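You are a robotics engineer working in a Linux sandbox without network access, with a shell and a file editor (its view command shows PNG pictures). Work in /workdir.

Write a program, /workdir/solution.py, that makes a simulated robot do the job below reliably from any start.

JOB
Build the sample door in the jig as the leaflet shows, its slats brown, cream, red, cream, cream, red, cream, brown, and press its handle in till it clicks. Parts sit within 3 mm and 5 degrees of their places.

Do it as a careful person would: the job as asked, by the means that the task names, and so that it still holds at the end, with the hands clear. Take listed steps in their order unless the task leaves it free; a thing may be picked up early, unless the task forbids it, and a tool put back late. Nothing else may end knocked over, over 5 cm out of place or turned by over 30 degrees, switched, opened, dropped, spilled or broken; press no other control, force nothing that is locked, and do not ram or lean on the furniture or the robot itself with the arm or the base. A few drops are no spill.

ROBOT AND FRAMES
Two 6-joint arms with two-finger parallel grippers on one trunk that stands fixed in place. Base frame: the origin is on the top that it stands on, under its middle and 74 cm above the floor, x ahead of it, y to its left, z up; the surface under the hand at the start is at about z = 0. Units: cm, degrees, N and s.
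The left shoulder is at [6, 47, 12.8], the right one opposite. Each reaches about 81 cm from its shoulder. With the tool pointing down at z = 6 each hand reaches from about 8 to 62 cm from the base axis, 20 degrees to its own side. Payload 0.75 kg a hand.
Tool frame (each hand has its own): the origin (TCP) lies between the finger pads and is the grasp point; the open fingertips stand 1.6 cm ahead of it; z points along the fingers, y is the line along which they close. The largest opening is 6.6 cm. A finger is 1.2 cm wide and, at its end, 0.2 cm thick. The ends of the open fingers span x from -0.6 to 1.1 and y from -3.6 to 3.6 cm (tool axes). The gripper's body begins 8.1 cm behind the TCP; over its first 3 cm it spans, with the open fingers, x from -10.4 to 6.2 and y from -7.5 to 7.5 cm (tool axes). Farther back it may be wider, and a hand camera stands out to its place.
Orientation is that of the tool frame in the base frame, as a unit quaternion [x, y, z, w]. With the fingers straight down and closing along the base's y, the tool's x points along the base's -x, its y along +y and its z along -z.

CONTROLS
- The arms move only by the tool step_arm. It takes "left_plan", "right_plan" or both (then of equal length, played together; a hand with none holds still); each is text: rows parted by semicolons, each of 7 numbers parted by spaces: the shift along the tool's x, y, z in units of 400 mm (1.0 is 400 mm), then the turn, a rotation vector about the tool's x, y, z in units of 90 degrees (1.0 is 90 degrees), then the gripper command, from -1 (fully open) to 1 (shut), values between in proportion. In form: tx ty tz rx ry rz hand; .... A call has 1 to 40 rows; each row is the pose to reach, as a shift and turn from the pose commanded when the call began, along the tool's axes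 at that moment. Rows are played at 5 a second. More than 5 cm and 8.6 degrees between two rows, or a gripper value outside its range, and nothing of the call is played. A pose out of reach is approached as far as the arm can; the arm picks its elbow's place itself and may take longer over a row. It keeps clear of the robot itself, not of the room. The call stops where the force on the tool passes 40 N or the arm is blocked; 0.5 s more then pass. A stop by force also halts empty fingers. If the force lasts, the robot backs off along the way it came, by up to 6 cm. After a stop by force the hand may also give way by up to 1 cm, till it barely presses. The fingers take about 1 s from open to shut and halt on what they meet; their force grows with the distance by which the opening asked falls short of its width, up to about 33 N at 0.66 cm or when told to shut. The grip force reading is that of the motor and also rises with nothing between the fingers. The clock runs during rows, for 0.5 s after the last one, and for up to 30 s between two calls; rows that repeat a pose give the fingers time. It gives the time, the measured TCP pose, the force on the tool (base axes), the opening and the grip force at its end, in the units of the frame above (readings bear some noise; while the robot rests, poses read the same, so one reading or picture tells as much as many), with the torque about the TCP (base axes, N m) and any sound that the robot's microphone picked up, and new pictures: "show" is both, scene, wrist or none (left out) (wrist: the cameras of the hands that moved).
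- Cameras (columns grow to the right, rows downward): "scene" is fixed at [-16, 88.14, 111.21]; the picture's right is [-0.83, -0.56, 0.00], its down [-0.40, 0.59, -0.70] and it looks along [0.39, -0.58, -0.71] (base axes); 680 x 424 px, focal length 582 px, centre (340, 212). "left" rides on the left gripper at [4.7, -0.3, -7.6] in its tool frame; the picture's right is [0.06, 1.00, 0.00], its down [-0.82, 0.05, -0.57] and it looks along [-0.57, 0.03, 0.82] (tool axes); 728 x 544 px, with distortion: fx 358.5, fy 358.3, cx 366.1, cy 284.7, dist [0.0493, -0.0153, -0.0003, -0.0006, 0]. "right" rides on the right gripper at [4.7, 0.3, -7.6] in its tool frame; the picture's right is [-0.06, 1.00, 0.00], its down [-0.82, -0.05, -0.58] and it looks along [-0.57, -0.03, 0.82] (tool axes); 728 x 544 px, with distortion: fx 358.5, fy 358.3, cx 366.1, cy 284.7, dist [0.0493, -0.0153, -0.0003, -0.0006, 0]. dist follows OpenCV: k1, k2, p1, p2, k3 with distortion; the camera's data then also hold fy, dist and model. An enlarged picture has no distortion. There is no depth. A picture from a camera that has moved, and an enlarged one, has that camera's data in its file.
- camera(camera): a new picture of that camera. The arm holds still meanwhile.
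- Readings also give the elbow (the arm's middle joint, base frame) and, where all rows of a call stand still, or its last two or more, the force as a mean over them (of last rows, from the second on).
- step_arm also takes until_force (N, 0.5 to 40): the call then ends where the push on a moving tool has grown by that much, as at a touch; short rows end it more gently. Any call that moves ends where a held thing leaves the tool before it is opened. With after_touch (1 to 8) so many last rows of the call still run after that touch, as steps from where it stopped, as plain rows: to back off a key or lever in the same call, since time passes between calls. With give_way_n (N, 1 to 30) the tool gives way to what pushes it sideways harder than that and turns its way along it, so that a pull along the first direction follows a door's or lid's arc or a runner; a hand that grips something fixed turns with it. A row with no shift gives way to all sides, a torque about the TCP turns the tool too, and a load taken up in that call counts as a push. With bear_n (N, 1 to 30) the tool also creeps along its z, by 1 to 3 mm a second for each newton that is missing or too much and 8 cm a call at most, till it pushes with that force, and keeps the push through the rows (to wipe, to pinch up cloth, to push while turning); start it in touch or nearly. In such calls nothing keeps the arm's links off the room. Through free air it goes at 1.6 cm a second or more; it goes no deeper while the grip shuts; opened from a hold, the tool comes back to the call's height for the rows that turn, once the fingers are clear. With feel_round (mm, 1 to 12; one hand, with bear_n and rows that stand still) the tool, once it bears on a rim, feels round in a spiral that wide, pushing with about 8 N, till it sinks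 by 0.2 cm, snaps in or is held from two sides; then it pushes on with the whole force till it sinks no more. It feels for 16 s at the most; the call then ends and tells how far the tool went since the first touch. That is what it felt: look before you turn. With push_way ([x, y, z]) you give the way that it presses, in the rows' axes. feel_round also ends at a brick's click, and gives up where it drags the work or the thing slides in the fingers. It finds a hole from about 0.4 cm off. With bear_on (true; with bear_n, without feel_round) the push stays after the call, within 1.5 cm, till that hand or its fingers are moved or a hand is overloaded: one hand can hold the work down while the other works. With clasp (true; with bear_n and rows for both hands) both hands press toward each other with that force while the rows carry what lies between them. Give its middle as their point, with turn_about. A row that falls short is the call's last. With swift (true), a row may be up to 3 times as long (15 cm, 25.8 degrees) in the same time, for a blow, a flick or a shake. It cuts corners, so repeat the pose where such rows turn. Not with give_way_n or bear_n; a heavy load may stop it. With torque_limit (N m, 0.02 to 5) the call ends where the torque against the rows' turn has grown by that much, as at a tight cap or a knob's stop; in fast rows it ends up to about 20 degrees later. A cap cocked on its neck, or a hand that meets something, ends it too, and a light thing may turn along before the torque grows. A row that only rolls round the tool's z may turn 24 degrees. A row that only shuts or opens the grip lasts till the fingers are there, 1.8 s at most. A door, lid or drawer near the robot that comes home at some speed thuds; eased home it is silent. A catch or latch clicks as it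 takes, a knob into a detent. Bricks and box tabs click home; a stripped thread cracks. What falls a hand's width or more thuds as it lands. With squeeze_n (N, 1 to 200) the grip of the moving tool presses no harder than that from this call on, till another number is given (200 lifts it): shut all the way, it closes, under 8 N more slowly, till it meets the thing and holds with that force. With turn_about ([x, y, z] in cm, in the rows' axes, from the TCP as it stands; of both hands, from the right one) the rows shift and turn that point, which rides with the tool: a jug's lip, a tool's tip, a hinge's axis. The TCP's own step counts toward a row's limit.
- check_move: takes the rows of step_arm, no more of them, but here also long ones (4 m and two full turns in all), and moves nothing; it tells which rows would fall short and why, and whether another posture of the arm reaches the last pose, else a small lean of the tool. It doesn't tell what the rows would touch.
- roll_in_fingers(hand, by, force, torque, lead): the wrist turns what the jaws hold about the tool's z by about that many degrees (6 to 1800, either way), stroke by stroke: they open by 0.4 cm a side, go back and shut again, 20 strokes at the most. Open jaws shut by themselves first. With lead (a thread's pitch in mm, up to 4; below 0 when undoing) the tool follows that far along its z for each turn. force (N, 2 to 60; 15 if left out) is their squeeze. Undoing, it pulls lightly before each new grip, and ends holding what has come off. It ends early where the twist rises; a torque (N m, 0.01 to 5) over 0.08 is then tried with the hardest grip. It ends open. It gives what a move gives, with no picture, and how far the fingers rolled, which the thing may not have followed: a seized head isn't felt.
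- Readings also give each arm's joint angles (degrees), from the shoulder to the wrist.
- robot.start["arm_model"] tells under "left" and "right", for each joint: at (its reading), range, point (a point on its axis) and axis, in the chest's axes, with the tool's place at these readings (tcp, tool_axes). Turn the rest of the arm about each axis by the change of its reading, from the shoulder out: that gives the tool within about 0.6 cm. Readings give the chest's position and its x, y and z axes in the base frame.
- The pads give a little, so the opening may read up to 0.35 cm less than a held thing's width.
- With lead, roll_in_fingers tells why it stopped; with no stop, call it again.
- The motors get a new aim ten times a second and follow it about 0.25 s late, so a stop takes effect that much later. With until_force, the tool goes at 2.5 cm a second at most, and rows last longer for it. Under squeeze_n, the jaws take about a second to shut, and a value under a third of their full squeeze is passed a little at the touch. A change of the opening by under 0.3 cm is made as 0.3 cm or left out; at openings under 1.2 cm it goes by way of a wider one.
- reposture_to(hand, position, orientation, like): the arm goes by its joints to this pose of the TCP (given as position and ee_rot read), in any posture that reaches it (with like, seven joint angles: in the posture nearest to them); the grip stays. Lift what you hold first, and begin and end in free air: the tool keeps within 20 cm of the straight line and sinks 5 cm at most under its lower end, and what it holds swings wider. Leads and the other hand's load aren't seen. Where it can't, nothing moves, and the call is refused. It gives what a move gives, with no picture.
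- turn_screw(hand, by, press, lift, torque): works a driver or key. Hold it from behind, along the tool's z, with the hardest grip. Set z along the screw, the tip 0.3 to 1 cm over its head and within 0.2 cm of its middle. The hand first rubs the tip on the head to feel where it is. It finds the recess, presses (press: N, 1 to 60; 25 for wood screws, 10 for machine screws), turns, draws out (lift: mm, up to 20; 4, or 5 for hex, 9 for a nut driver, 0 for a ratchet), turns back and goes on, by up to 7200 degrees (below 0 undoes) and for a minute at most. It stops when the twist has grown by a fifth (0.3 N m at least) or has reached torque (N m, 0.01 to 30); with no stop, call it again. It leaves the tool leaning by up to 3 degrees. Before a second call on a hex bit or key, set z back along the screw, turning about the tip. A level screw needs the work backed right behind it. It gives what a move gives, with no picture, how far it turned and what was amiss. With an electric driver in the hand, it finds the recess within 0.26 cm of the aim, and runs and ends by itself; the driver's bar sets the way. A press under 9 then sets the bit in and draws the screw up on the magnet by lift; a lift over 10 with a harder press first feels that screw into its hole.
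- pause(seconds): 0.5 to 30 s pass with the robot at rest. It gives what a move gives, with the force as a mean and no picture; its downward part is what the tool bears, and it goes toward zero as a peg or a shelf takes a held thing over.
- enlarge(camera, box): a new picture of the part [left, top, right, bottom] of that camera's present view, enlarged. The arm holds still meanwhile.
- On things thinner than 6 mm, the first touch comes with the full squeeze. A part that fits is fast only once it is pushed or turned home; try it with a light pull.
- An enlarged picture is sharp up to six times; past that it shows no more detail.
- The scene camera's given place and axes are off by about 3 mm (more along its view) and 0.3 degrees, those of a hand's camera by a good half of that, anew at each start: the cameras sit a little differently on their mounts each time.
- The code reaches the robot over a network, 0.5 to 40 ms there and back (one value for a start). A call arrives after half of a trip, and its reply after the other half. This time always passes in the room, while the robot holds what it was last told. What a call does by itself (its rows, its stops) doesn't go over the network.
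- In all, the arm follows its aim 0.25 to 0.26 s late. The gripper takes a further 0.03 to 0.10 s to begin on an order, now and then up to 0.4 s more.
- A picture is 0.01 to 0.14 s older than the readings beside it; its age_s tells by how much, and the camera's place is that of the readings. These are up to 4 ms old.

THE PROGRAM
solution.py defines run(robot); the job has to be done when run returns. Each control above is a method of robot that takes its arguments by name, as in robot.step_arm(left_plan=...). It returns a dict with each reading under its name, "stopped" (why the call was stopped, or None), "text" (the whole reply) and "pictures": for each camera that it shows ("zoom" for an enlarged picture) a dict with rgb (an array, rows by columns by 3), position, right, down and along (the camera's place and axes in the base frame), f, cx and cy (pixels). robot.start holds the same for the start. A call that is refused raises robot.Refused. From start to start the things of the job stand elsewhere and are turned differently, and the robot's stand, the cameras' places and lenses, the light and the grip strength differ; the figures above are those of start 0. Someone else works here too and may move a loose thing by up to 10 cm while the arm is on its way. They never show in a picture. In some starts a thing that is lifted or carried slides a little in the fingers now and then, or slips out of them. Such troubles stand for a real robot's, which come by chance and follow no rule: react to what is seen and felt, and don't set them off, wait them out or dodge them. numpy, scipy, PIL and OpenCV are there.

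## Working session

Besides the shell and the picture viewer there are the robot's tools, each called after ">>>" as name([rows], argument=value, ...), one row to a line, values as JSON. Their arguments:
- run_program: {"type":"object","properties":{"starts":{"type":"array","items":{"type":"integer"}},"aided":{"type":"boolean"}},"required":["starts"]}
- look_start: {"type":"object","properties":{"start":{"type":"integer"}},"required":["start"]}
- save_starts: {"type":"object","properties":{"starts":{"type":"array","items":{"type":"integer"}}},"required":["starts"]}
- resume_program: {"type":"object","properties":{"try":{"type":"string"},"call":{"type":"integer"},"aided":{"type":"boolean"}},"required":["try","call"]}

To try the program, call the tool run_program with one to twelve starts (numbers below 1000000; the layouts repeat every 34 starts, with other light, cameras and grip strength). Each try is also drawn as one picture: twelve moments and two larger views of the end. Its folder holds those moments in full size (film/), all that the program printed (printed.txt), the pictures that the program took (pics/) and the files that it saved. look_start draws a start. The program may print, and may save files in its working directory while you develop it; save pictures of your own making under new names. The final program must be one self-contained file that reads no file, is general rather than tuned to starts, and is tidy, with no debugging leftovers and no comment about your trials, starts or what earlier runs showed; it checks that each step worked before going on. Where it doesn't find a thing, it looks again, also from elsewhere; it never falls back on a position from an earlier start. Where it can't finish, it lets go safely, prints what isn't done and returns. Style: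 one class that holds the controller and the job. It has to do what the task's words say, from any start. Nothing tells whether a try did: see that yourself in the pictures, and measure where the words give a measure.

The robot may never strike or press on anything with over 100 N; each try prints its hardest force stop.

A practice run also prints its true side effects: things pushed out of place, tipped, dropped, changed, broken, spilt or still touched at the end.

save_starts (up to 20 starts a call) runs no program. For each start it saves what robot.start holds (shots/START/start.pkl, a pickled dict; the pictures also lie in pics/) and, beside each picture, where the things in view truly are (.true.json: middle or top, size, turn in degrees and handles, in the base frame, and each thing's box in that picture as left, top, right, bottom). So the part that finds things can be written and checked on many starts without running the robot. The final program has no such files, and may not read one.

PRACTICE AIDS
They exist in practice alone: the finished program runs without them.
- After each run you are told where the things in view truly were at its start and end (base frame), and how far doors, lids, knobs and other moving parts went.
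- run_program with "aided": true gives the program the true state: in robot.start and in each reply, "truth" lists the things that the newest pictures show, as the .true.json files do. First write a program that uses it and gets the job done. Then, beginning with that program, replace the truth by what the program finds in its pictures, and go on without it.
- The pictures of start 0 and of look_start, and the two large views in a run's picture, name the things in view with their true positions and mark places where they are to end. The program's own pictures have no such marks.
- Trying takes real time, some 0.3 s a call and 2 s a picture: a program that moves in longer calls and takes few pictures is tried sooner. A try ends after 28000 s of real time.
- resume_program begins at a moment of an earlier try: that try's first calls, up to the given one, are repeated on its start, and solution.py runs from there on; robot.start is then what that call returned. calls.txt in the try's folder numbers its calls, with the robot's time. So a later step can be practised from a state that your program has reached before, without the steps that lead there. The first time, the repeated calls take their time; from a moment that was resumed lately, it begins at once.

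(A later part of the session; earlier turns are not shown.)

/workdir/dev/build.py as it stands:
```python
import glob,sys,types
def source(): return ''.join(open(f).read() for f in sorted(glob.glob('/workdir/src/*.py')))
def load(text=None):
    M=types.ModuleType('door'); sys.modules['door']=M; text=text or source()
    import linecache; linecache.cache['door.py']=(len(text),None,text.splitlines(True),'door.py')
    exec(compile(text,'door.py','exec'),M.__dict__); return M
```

```bash
cd /workdir && ls && wc -l src/*.py dev/*.py && cat solution.py && cat dev/harness.py
```

```text
dev
dump.py
pics
runs
shots
solution.py
src
start0
   332 src/a_geometry.py
   338 src/b_vision.py
   367 src/c_control.py
   142 src/d_survey.py
   135 src/e_grasp.py
   158 src/f_take.py
   281 src/g_seat.py
    12 dev/an1.py
    12 dev/an2.py
    14 dev/an3.py
    18 dev/an4.py
    16 dev/an5.py
   106 dev/ba.py
    52 dev/base.py
     4 dev/bp.py
     6 dev/build.py
    18 dev/cal.py
    36 dev/cal2.py
    41 dev/edit.py
    25 dev/fake.py
    18 dev/feas.py
    12 dev/grip.py
   114 dev/harness.py
    18 dev/jig0.py
    37 dev/kin.py
    25 dev/lay.py
    11 dev/mont.py
    15 dev/plot.py
    19 dev/show.py
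    20 dev/t_col.py
    19 dev/t_det.py
    14 dev/t_fit.py
     8 dev/t_handle.py
    30 dev/t_handle2.py
    24 dev/t_plan.py
    12 dev/t_replay.py
    70 dev/vis.py
  2579 total
import sys; sys.path.insert(0,'/workdir/dev')
from harness import *
M=build.load()
def run(robot): main(M,robot)
import sys,os,time,pickle,builtins,traceback,numpy as np
sys.path.insert(0,'/workdir/dev')
import build
np.set_printoptions(suppress=True,linewidth=220,precision=2)
class Wrap:
    def __init__(s,robot):
        s._r=robot; s.start=robot.start; s.Refused=robot.Refused; s.n=0; s.calls=[]; s.truth=robot.start.get('truth'); s.time=0; s.real=0
    def __getattr__(s,name):
        f=getattr(s._r,name)
        def call(**k):
            t=time.time(); r=f(**k); s.n+=1; s.real+=time.time()-t; s.time=r.get('time_s',s.time)
            if r.get('truth'): s.truth=r['truth']
            s.calls.append((s.n,name,k,{a:b for a,b in r.items() if a!='pictures'})); return r
        return call
LOG=None
def log(*a):
    global LOG
    LOG=LOG or open('dev.txt','w'); builtins.print(*a,file=LOG,flush=True)
def truth_things(w):
    t=w.truth
    return t['things'] if isinstance(t,dict) else t
def parts_from_truth(M,things):
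    out=[]; fx=[]
    for t in things:
        n=t['name']; x,y,z=t['centre']; T=M.shift(x,y,0)@M.turn('z',t['yaw'])
        if n=='leaflet':
            fx=[(T@M.turn('z',180)@M.shift(0,9.6,0)@M.turn('x',27),M.box(21.5,(-15,0.2),(0,30))),(np.eye(4),M.box((x+10,100),100,(0,100)))]; continue
        kind='slat' if 'slat' in n else 'slotted rail' if 'slotted' in n else 'rail' if 'rail' in n else 'stile' if 'stile' in n else 'handle'
        sh=M.SHAPES[kind]
        T=T@M.shift(0,0,sh.half[2]) if kind not in('stile','handle') else T@M.shift(0,0,.95)@M.turn('z',90)@M.turn('x',-90) if kind=='stile' else T@M.shift(0,0,.68)@M.turn('x',92)
        out.append(M.Record(kind=kind,wood=n.split()[0] if kind=='slat' else 'brass' if kind=='handle' else 'oak',shape=sh,pose=T))
    return out,fx
def places(M,jig):
    out=[('stile','oak',jig@M.turn('z',a)@M.shift(M.POCKET_MIDDLE,0,12.82)@M.turn('y',-90)) for a in(0,180)]; z=3.
    for k,w in[('rail','oak')]+[('slat',w) for w in'walnut maple cherry maple'.split()]+[('rail','oak')]+[('slat',w) for w in'maple cherry maple walnut'.split()]+[('slotted rail','oak')]:
        h=M.SHAPES[k].half[2]; out.append((k,w,jig@M.shift(0,0,z+h))); z+=2*h
    return out+[('handle','brass',jig@M.shift(0,0,z+1.05))]
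import cv2,show
def instrument(M,w):
    """logs fits and steps"""
    fit=M.fit_edges; M.NFIT=0; os.makedirs('fits',exist_ok=True)
    def fit_edges(views,bodies,others,freedoms,*a,**k):
        M.NFIT+=1; tones=[v.tone for v in views]
        if M.SAVE:
            big=[{k:v.__dict__.pop(k) for k in('tone','tints','edges','free') if k in v.__dict__} for v in views]
            pickle.dump((views,bodies,others,freedoms),open(f'fits/{M.NFIT:03d}.pkl','wb'))
            for v,t in zip(views,big): v.__dict__.update(t)
        t=time.time(); r=fit(views,bodies,others,freedoms,*a,**k)
        log(f'  fit {M.NFIT} call {w.n}',' '.join(f'{b.shown:.0f}:{b.found:.2f}' for b in bodies),'|',' '.join(str(f.step) for f in freedoms[:M.NSTEP]),'%.1fs'%(time.time()-t))
        if M.SAVE: cv2.imwrite(f'fits/{M.NFIT:03d}.jpg',np.hstack([cv2.resize(show.overlay(M,v,bodies,others),(728,544)) for v in views]))
        return r
    M.fit_edges=fit_edges; M.SAVE=True; M.NSTEP=3
    def wrap(name,after=None):
        f=getattr(M.DoorBuilder,name)
        def g(s,*a,**k):
            if not after: log(name,[x if isinstance(x,str) else getattr(x,'kind','') for x in a if isinstance(x,str) or hasattr(x,'kind')],'call',w.n,'t',w.time,'real',round(w.real))
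            n=w.n; r=f(s,*a,**k)
            if after: after(s,r,w.n-n,*a)
            return r
        setattr(M.DoorBuilder,name,g)
    for n in('inspect','pick','hand_over','watch','confirm','press','put_down','recover','finish'): wrap(n)
    M.DoorBuilder.trace=lambda s,*a: log('  trace',*[np.round(x,2) if isinstance(x,(float,list,np.ndarray)) else x for x in a])
    M.print=lambda *a: (log('PRINT',*a),builtins.print(*a))
    wrap('sight_built',lambda s,r,n,*a: log('  heights',r))
    adv=M.DoorBuilder.advance
    def advance(s): checkpoint(s,w,str(w.n),quiet=True); log('STEP',len(s.built),s.holder(),'call',w.n,'t',w.time); adv(s)
    M.DoorBuilder.advance=advance
    def settled(s,r,n,h,tool,*a): d,an=M.apart(s.tool(h),tool); log(f'  settle {h[0]} {r} n={n} {d:.2f} {an:.2f}')
    wrap('settle',settled)
    wrap('grip',lambda s,r,n,h,o: log(f'  grip {h[0]} {o:.1f} -> {s.width(h)} F {s.reading[h+"_grip_force"]} n={n}'))
    def sent(s,r,n,h,*a):
        if not r: log('  STOP',h,'call',w.n,s.read_joints(h).round(),s.tool(h)[:3,3].round(),s.reading['stopped'],[l for l in s.reading['text'].split('\n') if l and not l.startswith(('left_','right_','chest','time')) and 'joints allow a turn' not in l])
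        else:
            l=[l for l in s.reading['text'].split('\n') if l and not l.startswith(('left_','right_','chest','time')) and 'joints allow a turn' not in l]
            if l: log('  note',l)
    wrap('send',sent)
def checkpoint(d,w,name,extra=None,quiet=False):
    st={k:v for k,v in d.__dict__.items() if k not in('robot','reading','probe','start','survey')}; pickle.dump((st,extra,w.n),open(f'ck_{name}.pkl','wb'))
    if not quiet: log('CHECKPOINT',name,'call',w.n)
def restore(d,path):
    st,extra,n=pickle.load(open(path,'rb')); d.__dict__.update(st); return extra
def true_parts(M,st):
    import json
    return parts_from_truth(M,json.load(open(f'/workdir/shots/{st%34}/pics/000_scene.true.json'))['things'])[0]
def compare(M,d,T):
    out=[]; used=set(); E=[]
    for t in T:
        stuff={'walnut':'brown','maple':'cream','cherry':'red'}.get(t.wood,t.wood)
        p=min(d.loose,key=lambda p:M.length(p.pose[:2,3]-t.pose[:2,3]),default=None); e=p.pose[:2,3]-t.pose[:2,3] if p else np.array([99,99])
        if M.length(e)>4: out.append(f'MISSED {t.kind} {stuff} {t.pose[:2,3]}'); continue
        used.add(id(p)); E.append([*e,p.rank])
        if (p.kind,p.stuff)!=(t.kind,stuff): out.append(f'WRONG {t.kind} {stuff} as {p.kind} {p.stuff} {t.pose[:2,3]} r{p.rank:.2f}')
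        elif p.kind in('stile','handle') and p.pose[:3,2]@t.pose[:3,2]<0: out.append(f'FLIP {p.kind}')
    out+=[f'EXTRA {p.kind} {p.stuff} {p.pose[:2,3]} r{p.rank:.2f}' for p in d.loose if id(p) not in used]
    E=np.array(E).reshape(-1,3); m=np.median(E[:,:2],0)
    return f'offset {m} worst {M.length(E[:,:2]-m).max(initial=0):.1f} minrank {E[:,2].min(initial=9):.2f} '+'; '.join(out)
def keep_views(M):
    f=M.DoorBuilder.take_picture; V=[]
    def g(s,*a,**k):
        v=f(s,*a,**k); V.append(M.Record(**{a:b for a,b in v.__dict__.items() if a!='tone'})); return v
    M.DoorBuilder.take_picture=g; return V
def main(M,robot,resume=None,save=True):
    w=Wrap(robot); instrument(M,w); M.SAVE=save; st=int(os.getcwd().split('start')[-1].split('_')[0])
    try:
        if resume:
            ck=pickle.load(open(f'/workdir/runs/{resume[0]}/ck_{resume[1]}.pkl','rb')); d=M.DoorBuilder.__new__(M.DoorBuilder); d.__dict__.update(ck[0]); d.robot=w; d.reading=robot.start; w.n=ck[2]; d.survey=lambda:None
            for t in d.things()+[a.held for a in d.arms.values() if a.held]: t.shape=M.SHAPES[t.kind]
        else:
            d=M.DoorBuilder(w); sv=d.survey
            def survey(): sv(); log('SURVEY',w.time,d.jig.pose[:2,3],compare(M,d,true_parts(M,st)),list(d.fixtures))
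            d.survey=survey
        d.build()
    except Exception: log(traceback.format_exc())
    log('end',w.time,round(w.real)); pickle.dump(w.calls,open('calls.pkl','wb'))
```

```bash
cd /workdir && cat src/a_geometry.py
```

```text
"""Builds the slatted sample door in its jig and presses its handle in.

Lengths are in cm and angles in degrees. A pose is a 4 x 4 matrix; most helpers also take stacks of them.
A part's own frame lies in its middle, with x along it, y through its thickness and z across its height.
"""
import itertools
from collections import Counter
from contextlib import suppress
from types import SimpleNamespace as Record

import cv2
import numpy as np
from scipy.linalg import block_diag
from scipy.ndimage import maximum_filter
from scipy.spatial.transform import Rotation


# ---------------------------------------------------------------- geometry

def shift(x, y, z):
    T = np.tile(np.eye(4), np.broadcast(x, y, z).shape + (1, 1))
    T[..., 0, 3], T[..., 1, 3], T[..., 2, 3] = x, y, z
    return T


def turn(axis, angle):
    """A turn about the axis "x", "y" or "z"."""
    i, j = {"x": (1, 2), "y": (2, 0), "z": (0, 1)}[axis]
    angle = np.radians(angle)
    T = np.tile(np.eye(4), angle.shape + (1, 1))
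    T[..., i, i] = T[..., j, j] = np.cos(angle)
    T[..., j, i], T[..., i, j] = np.sin(angle), -np.sin(angle)
    return T


def pose_of(step):
    """The pose of six numbers: a shift and a rotation vector."""
    step = np.array(step, float)
    T = shift(step[..., 0], step[..., 1], step[..., 2])
    turns = Rotation.from_rotvec(step[..., 3:].reshape(-1, 3), degrees=True).as_matrix()
    T[..., :3, :3] = turns.reshape(T[..., :3, :3].shape)
    return T


def step_of(T):
    turns = Rotation.from_matrix(T[..., :3, :3].reshape(-1, 3, 3)).as_rotvec(degrees=True)
    return np.concatenate([T[..., :3, 3], turns.reshape(T[..., :3, 3].shape)], -1)


def frame(position, axes):
    T = shift(*position)
    T[:3, :3] = Rotation.from_matrix(np.column_stack(axes)).as_matrix()
    return T


def inverse(T):
    return np.linalg.inv(T)


def carry(T, points):
    return np.asarray(points, float) @ np.swapaxes(T[..., :3, :3], -1, -2) + T[..., None, :3, 3]


def length(vectors):
    return np.linalg.norm(vectors, axis=-1)


def among(thing, things):
    return any(thing is other for other in things)


def unit(vectors):
    return vectors / np.maximum(length(vectors), 1e-9)[..., None]


def apart(A, B):
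    """The distance and the angle between two poses."""
    step = step_of(inverse(A) @ B)
    return length(step[..., :3]), length(step[..., 3:])


def between(A, B, shares):
    return A @ pose_of(np.multiply.outer(shares, step_of(inverse(A) @ B)))


def box(x, y, z):
    """A box as its low and high corner; a single number stands for the span from minus to plus that."""
    return np.array([sorted(s) if np.ndim(s) else (-s, s) for s in (x, y, z)], float).T


def mirrored(boxes, axis):
    boxes = np.array(boxes).reshape(-1, 2, 3)
    return np.concatenate([boxes, np.sort(boxes * (1 - 2 * np.eye(3)["xyz".index(axis)]), axis=1)])


def corners(bounds):
    return np.array(list(itertools.product(*bounds.T)))


def spheres_in(boxes):
    """Spheres (x, y, z, radius) that roughly fill these boxes."""
    spheres = []
    for low, high in boxes:
        radius = (high - low).min() / 2
        spans = [np.linspace(a + radius, b - radius, 1 + int(np.ceil((b - a - 2.2 * radius) / max(1.5 * radius, 0.9))))
                 for a, b in zip(low, high)]
        spheres += [(*centre, 1.15 * radius) for centre in itertools.product(*spans)]
    return np.array(spheres)


def edge_sites(boxes, spacing):
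    """Short pieces of the edges of a union of boxes: middle, half span, outward direction and edge number."""
    cuts = [np.unique(np.r_[boxes[:, :, k].ravel().round(4), -1e3, 1e3]) for k in range(3)]
    cells = np.stack(np.meshgrid(*[(c[1:] + c[:-1]) / 2 for c in cuts], indexing="ij"), -1)[..., None, :]
    filled = ((cells > boxes[:, 0]) & (cells < boxes[:, 1])).all(-1).any(-1)
    sites = []
    for a, b, c in ((0, 1, 2), (1, 2, 0), (2, 0, 1)):
        grid = filled.transpose(a, b, c)
        for j, k in np.ndindex(grid.shape[1] - 1, grid.shape[2] - 1):
            first = 0
            for around, run in itertools.groupby(map(tuple, grid[:, j:j + 2, k:k + 2].reshape(-1, 4))):
                last = first + len(list(run))
                start, span, first = cuts[a][first], cuts[a][last] - cuts[a][first], last
                if sum(around) % 2 == 0 or span < 0.25:
                    continue
                count, edge = int(np.ceil(span / spacing)), len(sites)
                for n in range(count):
                    site = np.zeros((3, 3))
                    site[0, [a, b, c]] = start + span * (n + 0.5) / count, cuts[b][j + 1], cuts[c][k + 1]
                    site[1, a] = 0.36 * span / count
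                    site[2, [b, c]] = np.array(around) @ [(1, 1), (1, -1), (-1, 1), (-1, -1)]
                    site[0] -= site[2] * BEVEL * (sum(around) == 1)
                    sites.append((*site.ravel(), edge, sum(around)))
    sites = np.array(sites)
    return Record(middle=sites[:, :3], half=sites[:, 3:6], out=sites[:, 6:9], edge=sites[:, 9].astype(int),
                  convex=sites[:, 10] == 1)


def top_spots(boxes, up, count=48):
    """Points spread over what shows of a union of boxes from the side up."""
    low, high, axis = boxes[:, 0].min(0), boxes[:, 1].max(0), np.argmax(np.abs(up))
    spots = low + (high - low) * (np.arange(4 * count)[:, None] * (0.618034, 0.754878, 0.56984) % 1)
    over = np.delete((spots[:, None] > boxes[:, 0] + 0.2) & (spots[:, None] < boxes[:, 1] - 0.2), axis, -1).all(-1)
    spots[:, axis] = up[axis] * np.where(over, (up[axis] * boxes[:, :, axis]).max(1), -np.inf).max(1)
    return spots[over.any(1)][:count]


def shape(*groups, flips="", spacing=1.5, hollow=0.0):
    """A rigid shape made of boxes.

    flips names the axes about which half a turn leaves it as it is; hollow is half the length of a slot in its top.
    """
    boxes = np.concatenate([np.reshape(group, (-1, 2, 3)) for group in groups])
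    bounds = np.array([boxes[:, 0].min(0), boxes[:, 1].max(0)])
    tops = {up: top_spots(boxes, up) for up in ((0, 0, 1), (0, 1, 0), (0, -1, 0))}
    return Record(boxes=boxes, bounds=bounds, half=bounds[1], sites=edge_sites(boxes, spacing), hollow=hollow,
                  tops={up: spots for up, spots in tops.items() if len(spots)},
                  flips=np.array([np.eye(4)] + [turn(axis, 180) for axis in flips]))


def top_of(model, pose):
    return model.tops[max(model.tops, key=lambda up: pose[2, :3] @ up)]


def solids(pairs):
    """Packs pairs of a pose and its boxes for tests on all the boxes at once."""
    pairs = [(T, np.reshape(boxes, (-1, 2, 3))) for T, boxes in pairs]
    boxes = np.concatenate([boxes for _, boxes in pairs])
    poses = np.concatenate([np.tile(T, (len(boxes), 1, 1)) for T, boxes in pairs]) @ shift(*boxes.mean(1).T)
    half = (boxes[:, 1] - boxes[:, 0]) / 2
    return Record(into=inverse(poses)[:, :3].astype(np.float32), half=half.astype(np.float32),
                  middle=poses[:, :3, 3], reach=np.einsum("mij,mj->mi", abs(poses[:, :3, :3]), half))


def into_solids(packed, points, chosen=slice(None)):
    """The points in the frame of each box, as (axis, box, point)."""
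    into = packed.into[chosen].transpose(1, 0, 2)
    return into[..., :3] @ points.T.astype(np.float32) + into[..., 3:]


def gap_to(packed, centres, radii, limit=6.0):
    """For each row of spheres, its least distance from the boxes, up to the limit."""
    points, pad = centres.reshape(-1, 3), radii.max() + limit
    near = ((packed.middle + packed.reach > points.min(0) - pad)
            & (packed.middle - packed.reach < points.max(0) + pad)).all(1)
    beyond = np.maximum(abs(into_solids(packed, points, near)) - packed.half[near].T[..., None], 0)
    gaps = np.sqrt((beyond * beyond).sum(0).min(0, initial=1e4)).reshape(centres.shape[:-1]) - radii
    return np.minimum(gaps.min(-1), limit)


def hidden(packed, points, eye):
    """Which points have a box between them and the eye."""
    start, end = into_solids(packed, points), into_solids(packed, eye[None])
    way = np.where(abs(end - start) < 1e-6, 1e-6, end - start)
    middle, span = -start / way, packed.half.T[..., None] / abs(way)
    enter, leave = (middle - span).max(0), (middle + span).min(0)
    return ((leave > np.maximum(enter, 0)) & (enter < 1) & (leave < 1)).any(0)


# ---------------------------------------------------------------- the job

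BEVEL = 0.015
SHAPES = {
    "slat": shape(box(7.44, 0.65, 0.8), box(8.25, 0.3, 0.8), flips="xyz"),
    "rail": shape(box(7.46, 0.95, 1.5), box(8.25, 0.3, 1.5), flips="xyz"),
    "slotted rail": shape(box(7.46, 0.95, (-1.5, 0.3)), mirrored(box(7.46, (0.18, 0.95), 1.5), "y"),
                          mirrored([box((3.03, 7.46), 0.95, 1.5), box((3.03, 8.25), 0.3, 1.5)], "x"),
                          flips="z", hollow=3),
    "stile": shape(box(12, 0.95, (-1.6, 0.72)), mirrored(box(12, (0.35, 0.95), 1.6), "y"), flips="z", hollow=12),
    "handle": shape(box(4.2, 0.57, (0.9, 2.02)), box(4.0, 0.69, (-1.14, -0.87)), box(3.0, 0.15, (-2.05, -1.0)),
                    mirrored(box((2.4, 3.2), 0.1, 1.0), "x"), flips="z", spacing=1.0),
    "stand": shape(mirrored(box(5, (0.25, 1.8), (0, 1.15)), "y"), mirrored(box((3.1, 5), 1.8, (0, 1.15)), "x"), flips="z"),
    "jig": shape(box(15, 4.95, (0, 0.82)), box(7.47, 3, (0, 3)), mirrored(box(13.5, (1.005, 3), (0, 3)), "y"),
                 mirrored([box((10.76, 13.5), 3, (0, 3)), box((10.76, 13), 2.15, (0, 6.85)),
                           *mirrored(box((9.15, 13), (1.005, 2.15), (0, 6.85)), "y")], "x"), spacing=2.0),
    "leaflet": shape(box(21, (0, 0.2), (0, 29.7)), spacing=3.0),
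}
# How each thing may lie on the bench; the parts come in the first way and may fall into the others.
RESTS = {
    "slat": [shift(0, 0, 0.8), shift(0, 0, 0.65) @ turn("x", 90)],
    "rail": [shift(0, 0, 1.5), shift(0, 0, 0.95) @ turn("x", 90)],
    "slotted rail": [shift(0, 0, 1.5), shift(0, 0, 0.95) @ turn("x", 90)],
    "stile": [shift(0, 0, 0.95) @ turn("x", 90), shift(0, 0, 1.6)],
    "handle": [shift(0, 0, 0.67) @ turn("x", 92)],
    "stand": [np.eye(4)],
    "jig": [np.eye(4)],
    "leaflet": [turn("x", -27)],
}
SLATS = ("brown", "cream", "red", "cream", "cream", "red", "cream", "brown")
STEPS = ([("stile", "oak")] * 2 + [("rail", "oak")] + [("slat", stuff) for stuff in SLATS[:4]] + [("rail", "oak")]
         + [("slat", stuff) for stuff in SLATS[4:]] + [("slotted rail", "oak"), ("handle", "brass")])
JIG_HULL = np.concatenate([[box(16.5, 4.95, (0, 0.9)), box(13.5, 3, (0, 3))],
                           mirrored(box((9.15, 13), 2.15, (0, 6.85)), "x")])
POCKET_MIDDLE, POCKET_FLOOR, POCKET_TOP, DECK, DOOR_TOP, HANDLE_RISE = 9.115, 0.82, 6.85, 3.0, 24.82, 1.15
# How a part enters its opening, in the opening's frame: the corner of its foot that goes first, that corner's key
# poses (along, across, up, pitch, roll), the depth that shows it is in, what a camera must see and what it enlarges.
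ENTRIES = {
    "stile": Record(corner=(1.6, 0.95), depth=0.8, sights=corners(box((-2.4, 4.1), 2.5, (-4, 7))),
                    window=box((-2.4, 4.1), 2.5, (-4, 7)),
                    keys=[(-0.45, -0.25, 0.6, 0, 9), (-0.45, -0.25, -0.13, 0, 9), (-0.45, 0.25, -0.18, 0, 9),
                          (-0.45, 0.25, -0.7, 0, 7), (-0.45, 0.1, -1.3, -1, 3), (-0.45, 0, -1.9, -2, 0)]),
    "rail": Record(corner=(8, 0.3), depth=0.5, sights=np.vstack([corners(b) for b in mirrored(box((7, 11), 1.2, 1.5), "x")]),
                   window=box(11, 1.5, (-2, 4)),
                   keys=[(-0.3, -0.25, 0.5, 2.5, 8), (-0.3, -0.25, -0.15, 2.5, 8), (-0.3, 0.45, -0.45, 2.7, 8),
                         (0.2, 0, -0.5, 2.9, 8), (0.2, -0.25, -0.5, 2.7, 8), (0.2, -0.25, -0.5, 1.25, 8),
                         (0.2, 0.45, -0.6, 0.35, 7), (0, 0, -1.2, 0, 0)]),
    "handle": Record(corner=(3, 0.15), depth=0.25, sights=corners(box(4.5, 1, (0, 3))), window=box(7, 1.5, (-2, 5)),
                     keys=[(-0.5, -0.25, 0.5, 7, 12), (-0.5, -0.25, -0.15, 7, 12), (-0.5, 0.4, -0.35, 7, 12),
                           (-0.5, 0.1, -0.45, 7, 0), (0.35, 0, -0.45, 7, 0), (0.35, 0, -0.55, 0, 0), (0.1, 0, -0.75, 0, 0)]),
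}


# ---------------------------------------------------------------- the robot

HANDS = ("left", "right")
OTHER = {"left": "right", "right": "left"}
SIDE = {"left": 1, "right": -1}
ELBOW, FOREARM, WRIST = (5.955, 0, 30.0), 30.0, 19.98
JOINT_RANGE = np.array([(-172, -100, 24, -170, 8, -170), (172, 68, 172, 170, 122, 170)])
OPEN = 6.6
UPPER_ARM_BOXES = np.array([box(3.5, 3.5, (-3, 27)), box((-3, 9), 3.5, (24, 33.5))])
FOREARM_BOXES = np.array([box(3, 3, (-3, 33))])
HAND_BOXES = np.array([box(1.8, 7.5, (-10.2, -7.5)), box((-3.8, 1.5), 2.2, (-13.5, -8.7)),
                       box((-11.5, -6.7), 2.2, (-13.8, -9.6)), box((-7, -3), 2.2, (-13.8, -11.5)),
                       box((1.7, 6.2), 1.2, (-9.7, -7.3)), box(3.7, 3.7, (-23, -13.5))])
FURNITURE = np.array([box((-30, 6), 6, (0, 6)), box((-40, 4), 4.5, (0, 110)), box((-4.5, 16.5), (36.5, 57.5), (0, 3)),
                      box((-4.5, 16.5), (-57.5, -36.5), (0, 3))])
TABLE = box(200, 200, (-50, 0))
UNSEEN_BACK = np.array([box((43, 150), 150, (0, 14)), box((50, 150), 150, (0, 28)), box((60, 150), 150, (0, 150))])


def shoulder_of(hand):
    return shift(6, 47 * SIDE[hand], 12.8)


def link_poses(shoulder, joints):
    """The poses of upper arm, forearm and tool."""
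    q = np.moveaxis(joints, -1, 0)
    upper = shoulder @ turn("z", q[0]) @ turn("y", q[1])
    fore = upper @ shift(*ELBOW) @ turn("y", q[2]) @ turn("z", q[3])
    return upper, fore, fore @ shift(0, 0, FOREARM) @ turn("y", q[4]) @ turn("z", q[5]) @ shift(0, 0, WRIST)


def joints_for(shoulder, tool):
    """The joint angles for a tool pose, elbow up; a pose beyond reach gives a stretched arm."""
    tool = inverse(shoulder) @ tool
    x, y, z = np.moveaxis(tool[..., :3, 3] - WRIST * tool[..., :3, 2], -1, 0)
    upper, far, lean = length(ELBOW), np.sqrt(x * x + y * y + z * z), np.arctan2(np.hypot(x, y), z)
    at_shoulder = np.arccos(np.clip((upper ** 2 + far ** 2 - FOREARM ** 2) / (2 * upper * far), -1, 1))
    at_wrist = np.arccos(np.clip((FOREARM ** 2 + far ** 2 - upper ** 2) / (2 * FOREARM * far), -1, 1))
    pan, lift, slope = np.degrees([np.arctan2(y, x), lean - at_shoulder - np.arctan2(ELBOW[0], ELBOW[2]),
                                   lean + at_wrist])
    rest = turn("y", -slope) @ turn("z", -pan) @ tool
    wrist = np.degrees([np.arctan2(rest[..., 1, 2], rest[..., 0, 2]), np.arccos(np.clip(rest[..., 2, 2], -1, 1)),
                        np.arctan2(rest[..., 2, 1], -rest[..., 2, 0])])
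    return np.stack([pan, lift, slope - lift, *wrist], -1)


def slack(joints):
    """How many degrees the nearest joint is from the end of its range."""
    return np.minimum(joints - JOINT_RANGE[0], JOINT_RANGE[1] - joints).min(-1)


def gravity_load(joints):
    """The rough torque of the arm's own weight on each joint, in N m."""
    upper, fore, tool = link_poses(np.eye(4), joints)
    elbow, wrist = fore[..., :3, 3], tool[..., :3, 3] - WRIST * tool[..., :3, 2]
    hand = 9 * (tool @ [-0.8, 0, -10, 1])[..., :3]
    arm = hand + 7 * (elbow + wrist) / 2
    levers = [0 * hand, arm + 8 * elbow / 2, arm - 16 * elbow, hand - 9 * wrist, hand - 9 * wrist, hand - 9 * wrist]
    axes = [upper[..., :3, 1]] * 3 + [fore[..., :3, 2], fore[..., :3, 1], tool[..., :3, 2]]
    return np.stack([(np.cross(lever, [0, 0, -0.01]) * axis).sum(-1) for lever, axis in zip(levers, axes)], -1)


def finger_boxes(opening):
    """Both tapering fingers and their sliders, as slices."""
    slices = [box((0.1 - 0.424 * b, 1.1 + 0.273 * b), (0, min(0.15 + 0.33 * b, 2)), (1.6 - b, 1.6 - a))
              for a, b in itertools.pairwise((0, 0.7, 1.5, 2.5, 3.6, 5, 7))] + [box(2.2, (0.5, 2.7), (-8, -5.4))]
    return mirrored(np.array(slices) + (0, opening / 2, 0), "y")


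def finger_spheres(opening):
    spheres = []
    for back in (0.2, 0.6, 1.2, 2, 3, 4.2, 5.6, 7, 8.5):
        wide = min(back, 6.6)
        radius, low, high = min(0.12 + 0.17 * back, 1.3), 0.1 - 0.424 * wide, 1.1 + 0.273 * wide
        spheres += [(x, side * (opening / 2 + radius), 1.6 - back, radius * (1 + 0.04 * back))
                    for x in np.linspace(low + radius, high - radius, 3) for side in (-1, 1)]
    return np.array(spheres)


ARM_SPHERES = [spheres_in(boxes) + (0, 0, 0, 0.3) for boxes in (UPPER_ARM_BOXES[1:], FOREARM_BOXES, HAND_BOXES)]
```

```bash
cd /workdir && cat src/c_control.py
```

```text
# ---------------------------------------------------------------- the controller and the job

# What may be amiss in an arm, as standard deviations: its foot, its camera's mount, and for each joint an offset,
# a give under load and a wave. The first three numbers place both arms against the jig.
ARM_DOUBT = np.r_[0.25, 0.25, 0.2, 0.2, 0.2, 0.2, 0.17, 0.17, 0.2, 0.2, 0.2, 0.2,
                  1.5, 1.5, 1.5, 3, 3, 3, 0, 0.1, 0.1, 0.7, 0.7, 0.7, [0.25] * 12]
DOUBT = np.r_[2, 2, 4, ARM_DOUBT, ARM_DOUBT]
CAMERA_DOUBT = np.array([0.12, 0.12, 0.12, 0.15, 0.15, 0.15])
JOINT_WEIGHT = np.array([1.3, 1.2, 1.0, 0.5, 0.6, 0.35])
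FRICTION, SAG = np.array([0.13, 0.6, 0.42, 0.17, 0.17, 0.15]), 0.14
BENCH = np.stack(np.meshgrid(np.arange(-6, 70, 3.0), np.arange(-60, 58, 3.0), 0, indexing="ij"), -1)[:, :, 0]
PARKED = {hand: np.array([0.0, -25, 105, 0, 100, 0]) for hand in HANDS}


class Setback(Exception):
    """A step didn't work out; the job goes on from what is then seen."""


class Stuck(Exception):
    """The job can't go on."""


class DoorBuilder:
    def __init__(self, robot):
        self.robot, self.reading = robot, robot.start
        self.random = np.random.default_rng(1)
        self.errors, self.doubt = np.zeros(len(DOUBT)), np.diag(DOUBT ** 2)
        self.arms = {}
        for hand in HANDS:
            tool, lens = self.read_pose(hand), view_of(robot.start["pictures"][hand])
            self.arms[hand] = Record(aim=tool, adrift=True, goal=self.read_joints(hand), way=np.zeros(6),
                                     trim=np.zeros(6), opening=OPEN, held=None,
                                     mount=inverse(tool) @ lens.pose, lens=lens)
        self.jig, self.loose, self.built = None, [], []
        self.fixtures, self.unseen, self.disturbed = {}, np.ones(BENCH.shape[:2]), False

    # ------------------------------------------------------------ where the arms truly are

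    def read_pose(self, hand):
        return frame(self.reading[hand + "_position"], Rotation.from_quat(self.reading[hand + "_ee_rot"]).as_matrix().T)

    def read_joints(self, hand):
        return joints_for(shoulder_of(hand), self.read_pose(hand))

    def width(self, hand):
        return self.reading[hand + "_grip_width"]

    def arm_errors(self, hand, errors=None):
        errors = self.errors if errors is None else errors
        first = 3 + len(ARM_DOUBT) * HANDS.index(hand)
        return errors[..., first:first + len(ARM_DOUBT)].reshape(errors.shape[:-1] + (-1, 6)).swapaxes(0, -2)

    def shoulder(self, hand, errors=None):
        x, y, angle = (self.errors if errors is None else errors)[..., :3].T
        common = shift(36 + x, y, 0) @ turn("z", angle) @ shift(-36, 0, 0)
        return common @ shoulder_of(hand) @ pose_of(self.arm_errors(hand, errors)[0])

    def bend(self, hand, read, errors=None):
        """By how much the joints truly differ from their readings."""
        offset, give, sine, cosine = self.arm_errors(hand, errors)[2:]
        return offset + give * gravity_load(read) + sine * np.sin(np.radians(read)) + cosine * np.cos(np.radians(read))

    def mount(self, hand, errors=None):
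        return self.arms[hand].mount @ pose_of(self.arm_errors(hand, errors)[1])

    def camera_pose(self, hand, read, errors=None):
        joints = read + self.bend(hand, read, errors)
        return link_poses(self.shoulder(hand, errors), joints)[2] @ self.mount(hand, errors)

    def joints(self, hand):
        read = self.read_joints(hand)
        return read + self.bend(hand, read)

    def tool(self, hand):
        return link_poses(self.shoulder(hand), self.joints(hand))[2]

    def solve(self, hand, tools):
        return joints_for(self.shoulder(hand), tools)

    def take_picture(self, hand, points=None):
        """A picture from a hand; with points, enlarged to just hold them."""
        if points is None:
            picture = self.robot.camera(camera=hand)["pictures"][hand]
        else:
            lens = self.arms[hand].lens
            pixels = project(lens, points, self.tool(hand) @ self.mount(hand)).clip(0, lens.size)
            half = lens.size * np.clip((np.ptp(pixels, axis=0) / lens.size).max() / 2, 0.12, 0.5)
            middle = ((pixels.min(0) + pixels.max(0)) / 2).clip(half, lens.size - half)
            window = np.rint(np.r_[middle - half, middle + half]).astype(int).tolist()
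            picture = self.robot.enlarge(camera=hand, box=window)["pictures"]["zoom"]
        view = view_of(picture)
        view.hand, view.read = hand, joints_for(shoulder_of(hand), view.pose @ inverse(self.arms[hand].mount))
        view.pose = self.camera_pose(hand, view.read)
        view.screens = self.screens(hand, view.pose)
        return view

    def screens(self, hand, camera):
        """The robot's own boxes, a little larger, as seen from a camera."""
        pad = np.array([[-1] * 3, [1] * 3])
        own = self.arm_boxes(hand)
        return ([(inverse(self.mount(hand)), finger_boxes(self.width(hand)) + 0.06 * pad)]
                + [(inverse(camera) @ T, boxes + 0.2 * pad)
                   for T, boxes in own[:2] + self.arm_boxes(OTHER[hand]) + [(np.eye(4), FURNITURE)]])

    def camera_freedom(self, view, riders=()):
        """Puts a view where the arm's model has it, and gives the freedom that the model leaves it."""
        view.pose = self.camera_pose(view.hand, view.read)
        nudged = self.camera_pose(view.hand, view.read, self.errors + 0.01 * np.eye(len(DOUBT)))
        slope = step_of(inverse(view.pose) @ nudged).T / 0.01
        spread = slope @ self.doubt @ slope.T
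        spread += np.diag(CAMERA_DOUBT ** 2 + 0.003 * np.diag(spread))
        free = freedom([view, *riders], view.pose, np.linalg.cholesky(spread))
        free.slope = slope
        return free

    def learn(self, free):
        """Improves the arm's model by what a fit has found out about its camera."""
        spread = free.root @ free.root.T
        gain = self.doubt @ free.slope.T @ inverse(spread)
        self.errors = self.errors + gain @ free.step
        self.doubt = self.doubt - gain @ (spread - free.left) @ gain.T

    # ------------------------------------------------------------ keeping clear

    def arm_boxes(self, hand, joints=None, opening=None):
        upper, fore, tool = link_poses(self.shoulder(hand), self.joints(hand) if joints is None else joints)
        fingers = finger_boxes(self.width(hand) if opening is None else opening)
        return [(upper, UPPER_ARM_BOXES), (fore, FOREARM_BOXES), (tool, HAND_BOXES), (tool, fingers)]

    def things(self):
        return [self.jig, *self.fixtures.values(), *self.built, *self.loose]

    def room(self, without=()):
        """Everything that stands in the arms' way, as pairs of a pose and boxes."""
        pairs = [(np.eye(4), TABLE), (np.eye(4), FURNITURE)]
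        leaflet = self.fixtures.get("leaflet")
        if leaflet:
            wall = box((leaflet.pose[0, 3] + 19, 150), 150, (0, 150))
            pairs += [(leaflet.pose, box(22, (0, 15), (0, 30))), (np.eye(4), wall)]
        else:
            pairs += [(np.eye(4), UNSEEN_BACK)]
        pairs += [(self.jig.pose, JIG_HULL)] if self.jig else [(np.eye(4), box(70, 40, (0, 8)))]
        things = self.loose + self.built + [thing for thing in self.fixtures.values() if thing is not leaflet]
        return pairs + [(thing.pose, thing.shape.bounds) for thing in things if not among(thing, without)]

    def other_arm(self, hand):
        other = OTHER[hand]
        held = self.arms[other].held
        return self.arm_boxes(other) + ([(self.tool(other) @ held.grasp, held.shape.bounds)] if held else [])

    def gap_meter(self, hand, pairs, opening=None, held=None):
        """A function that gives, for rows of joint angles, how far the arm and its load stay from the boxes."""
        packed, shoulder = solids(pairs), self.shoulder(hand)
        tool = [ARM_SPHERES[2], finger_spheres(self.width(hand) if opening is None else opening)]
        if held is not None:
            load = spheres_in(held.shape.bounds[None])
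            tool.append(np.c_[carry(held.grasp, load[:, :3]), load[:, 3]])
        spheres = ARM_SPHERES[:2] + [np.vstack(tool)]
        radii = np.concatenate([s[:, 3] for s in spheres])

        def gaps(joints):
            links = link_poses(shoulder, np.reshape(joints, (-1, 6)))
            return gap_to(packed, np.concatenate([carry(T, s[:, :3]) for T, s in zip(links, spheres)], 1), radii)
        return gaps

    def find_path(self, hand, goal, tries=150):
        """Corners of a way in joint angles that keeps clear of everything, or None."""
        start = self.joints(hand)
        gaps = self.gap_meter(hand, self.room() + self.other_arm(hand), held=self.arms[hand].held)
        ends = np.array([start, goal])
        end_gaps = gaps(ends)

        def cost(a, b):
            return length((a - b) * JOINT_WEIGHT)

        def clear(a, b):
            rows = np.linspace(a, b, 2 + int(cost(a, b) / 2.5))
            need = np.minimum(3.0, (end_gaps - 0.15 + 0.12 * cost(rows[:, None], ends)).min(1))
            return all((gaps(rows[k::4]) >= need[k::4]).all() for k in range(min(4, len(rows))))

        if clear(start, goal):
            return [start, goal]
        trees, found = [[[start]], [[goal]]], []
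        for attempt in range(tries):
            side = attempt % 2
            branch = trees[side][int(len(trees[side]) * self.random.random() ** 3)]
            node = branch[-1] + (ends[1 - side] - branch[-1]) * self.random.uniform(0, 0.6)
            node = np.clip(node + self.random.normal(0, 1, 6) * self.random.uniform(4, 20) / JOINT_WEIGHT
                           - (0, 8, 0, 0, 0, 0), *JOINT_RANGE)
            if gaps(node)[0] < 3 or not clear(branch[-1], node):
                continue
            trees[side].append(branch + [node])
            for twig in sorted(trees[1 - side], key=lambda twig: cost(twig[-1], node) + 15 * len(twig))[:2]:
                if clear(node, twig[-1]):
                    found.append((branch + [node] + twig[::-1])[::1 - 2 * side])
                    break
            if len(found) >= 4:
                break
        if not found:
            return None
        way = min(found, key=lambda way: sum(cost(a, b) + 8 for a, b in itertools.pairwise(way)))
        for k in list(range(len(way) - 2, 0, -1)):
            if clear(way[k - 1], way[k + 1]):
                del way[k]
        for k, share in itertools.product(range(1, len(way) - 1), (0.5, 0.3)):
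            node = way[k] + share * ((way[k - 1] + way[k + 1]) / 2 - way[k])
            if clear(way[k - 1], node) and clear(node, way[k + 1]):
                way[k] = node
        return way

    # ------------------------------------------------------------ moving

    def send(self, hand, aims, **options):
        """Plays these aims as rows, with more rows where they lie far apart. True if nothing cut it short."""
        arm, rows = self.arms[hand], []
        for before, after in itertools.pairwise([arm.aim, *aims]):
            far, angle = apart(before, after)
            count = 1 + int(max(far / 4.8, angle / 8.2))
            rows += list(between(before, after, np.arange(1, count + 1) / count))
        while rows:
            steps = step_of(inverse(arm.aim) @ np.array(rows[:40]))
            count = np.argmax(np.r_[length(steps[:, 3:]), 180] > 150)
            numbers = np.c_[steps[:count] / ([40] * 3 + [90] * 3), np.full(count, 1 - 2 * arm.opening / OPEN)]
            plan = ";".join(" ".join(f"{number:.6f}" for number in row) for row in numbers)
            self.reading = self.robot.step_arm(**{hand + "_plan": plan}, **options)
            arm.aim, rows = rows[count - 1], rows[count:]
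            if self.reading["stopped"] or "out of reach" in self.reading["text"]:
                arm.aim, arm.goal, arm.adrift = self.read_pose(hand), self.read_joints(hand), True
                return False
        return True

    def anchor(self, hand):
        """Gives the arm an aim that is known exactly, which it isn't at the start or after a stop."""
        arm, aim = self.arms[hand], shift(0, 0, 0.5) @ self.read_pose(hand)
        try:
            self.reading = self.robot.reposture_to(hand=hand, position=aim[:3, 3].tolist(),
                                                   orientation=Rotation.from_matrix(aim[:3, :3]).as_quat().tolist(),
                                                   like=list(self.reading[hand + "_joint angles"]))
        except self.robot.Refused:
            return
        arm.aim, arm.goal, arm.adrift = aim, self.read_joints(hand), bool(self.reading["stopped"])

    def play(self, hand, joints, **options):
        """Takes the arm through rows of true joint angles, with its aim ahead by what friction and weight take."""
        arm = self.arms[hand]
        read = joints - self.bend(hand, joints - self.bend(hand, joints))
        aims = read + arm.trim - SAG * gravity_load(read)
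        for row, aim in zip(read, aims):
            arm.way, arm.goal = np.clip(arm.way + (row - arm.goal) / 0.06, -1, 1), row
            aim += FRICTION * arm.way
        return self.send(hand, link_poses(shoulder_of(hand), aims)[2], **options)

    def glide(self, hand, tools, pace=1.5, **options):
        """Moves the tool on straight lines through these poses, by about pace cm a row."""
        rows, here = [], link_poses(self.shoulder(hand), self.arms[hand].goal + self.bend(hand, self.arms[hand].goal))[2]
        for before, after in itertools.pairwise([here, *tools]):
            far, angle = apart(before, after)
            count = int(np.ceil(max(far, angle / 4, 0.01) / pace))
            rows += list(between(before, after, np.arange(1, count + 1) / count))
        joints = self.solve(hand, np.array(rows))
        if slack(joints).min() < -2.5:
            raise Setback(f"the {hand} arm can't follow this line")
        return self.play(hand, joints, **options)

    def settle(self, hand, tool, within=0.12, tries=5):
        """Nudges the joints till the tool is at this pose; the wrist moves in jerks, so the big joints make up for it."""
        arm = self.arms[hand]
        for _ in range(tries):
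            now, wanted = self.tool(hand), tool.copy()
            far, angle = apart(now, tool)
            if far < within and angle < 0.55:
                return True
            if angle < 0.45:
                wanted[:3, :3] = now[:3, :3]
            error = np.clip(self.solve(hand, wanted) - self.joints(hand), -1.5, 1.5)
            error[3:] *= abs(error[3:]) > 0.17
            way = np.where(abs(error) > 0.04, np.sign(error), arm.way)
            aim = joints_for(shoulder_of(hand), arm.aim) + error + 0.85 * FRICTION * (way - arm.way)
            arm.way, arm.goal = way, self.read_joints(hand) + error
            arm.trim = np.clip(aim - arm.goal + SAG * gravity_load(arm.goal) - FRICTION * way, -1.5, 1.5)
            if not self.play(hand, (arm.goal + self.bend(hand, arm.goal))[None]):
                return False
        return apart(self.tool(hand), tool)[0] < 2.5 * within

    def grip(self, hand, opening):
        arm = self.arms[hand]
        arm.opening = min(opening, OPEN)
        self.send(hand, [arm.aim])
        for _ in range(3):
            before = self.width(hand)
            if abs(before - arm.opening) < 0.2:
                break
            self.send(hand, [arm.aim])
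            if abs(self.width(hand) - before) < 0.03:
                break

    def follow(self, hand, way):
        """Goes along the corners of a way, easing into and out of each."""
        if self.arms[hand].adrift:
            self.anchor(hand)
        rows = []
        for a, b in itertools.pairwise(way):
            fine = np.linspace(a, b, 30)
            far, angle = apart(*(link_poses(np.eye(4), part)[2] for part in (fine[:-1], fine[1:])))
            effort = np.max([far / 4.2, angle / 7.6, np.full(29, abs(b - a).max() / 29 / 9)], 0) + 1e-6
            effort = np.r_[0, np.cumsum(effort)]
            strides = np.minimum(np.arange(1, np.ceil(effort[-1]) + 3), 2.5)
            strides = np.minimum(strides, strides[::-1])
            shares = np.interp(np.cumsum(strides) / strides.sum(), effort / effort[-1], np.linspace(0, 1, 30))
            rows += list(a + np.outer(shares, b - a))
        self.arms[hand].trim = np.zeros(6)
        if not self.play(hand, np.array(rows)):
            raise Setback(f"the {hand} arm was stopped on its way")

    def go(self, hand, goal):
        """Moves an arm to these joint angles, with the other arm out of the way if need be."""
        other = OTHER[hand]
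        crowded = self.gap_meter(hand, self.other_arm(hand), held=self.arms[hand].held)(goal)[0] < 1
        way = None if crowded else self.find_path(hand, goal)
        if way is None and not self.arms[other].held:
            aside = self.find_path(other, PARKED[other], 400)
            if aside:
                self.follow(other, aside)
        way = way or self.find_path(hand, goal, 500)
        if way is None:
            raise Setback(f"no free way for the {hand} arm")
        self.follow(hand, way)

    # ------------------------------------------------------------ looking

    def viewpoint(self, hand, points, toward, distance, leeway=15.0, avoid=(), without=()):
        """Joint angles at which a hand's camera sees the points, from about this direction and distance, or None."""
        count, middle = 1500, points.mean(0)
        back = unit(unit(np.array(toward, float)) + self.random.normal(0, np.radians(leeway), (count, 3)))
        far = distance * self.random.uniform(0.85, 1.3, count)
        right = unit(np.cross(back, self.random.normal(size=(count, 3))))
        cameras = shift(*(middle + back * far[:, None]).T)
        cameras[:, :3, :3] = np.stack([right, np.cross(right, back), -back], -1)
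        cameras = cameras @ turn("x", -self.random.uniform(5, 28, count))
        mount = self.mount(hand)
        joints = self.solve(hand, cameras @ inverse(mount))
        cost = (np.degrees(np.arccos(np.clip(back @ unit(np.array(toward, float)), -1, 1))) / leeway
                + 3 * abs(far / distance - 1) + length((joints - self.joints(hand)) * JOINT_WEIGHT) / 60)
        lens = self.arms[hand].lens
        pixels = project(lens, points, cameras)
        fingers = solids([(inverse(mount), finger_boxes(self.width(hand)))])
        chosen = np.nonzero(slack(joints) > 3)[0]
        local = carry(inverse(cameras[chosen]), points)
        seen = in_picture(lens, pixels[chosen], 15) & ~hidden(fingers, local.reshape(-1, 3), np.zeros(3)).reshape(local.shape[:2])
        cost[chosen] += 8 * (1 - seen.mean(1))
        gaps = self.gap_meter(hand, self.room() + list(avoid), held=self.arms[hand].held)
        blockers, best = solids(self.room(without)[1:] + list(avoid)), (np.inf, None)
        for k in chosen[np.argsort(cost[chosen])][:120]:
            if cost[k] < best[0] and gaps(joints[k])[0] > 2.5:
                best = min(best, (cost[k] + 8 * hidden(blockers, points, cameras[k, :3, 3]).mean(), k))
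        return None if best[1] is None else joints[best[1]]

    def sight_jig(self, view):
        """Fits the jig in a view and learns from it where that arm truly is."""
        free = self.camera_freedom(view)
        fit_edges([view], [self.jig], self.things()[1:], [free])
        good = self.jig.shown > 50 and self.jig.found > 0.75
        if good:
            self.learn(free)
        return good
```

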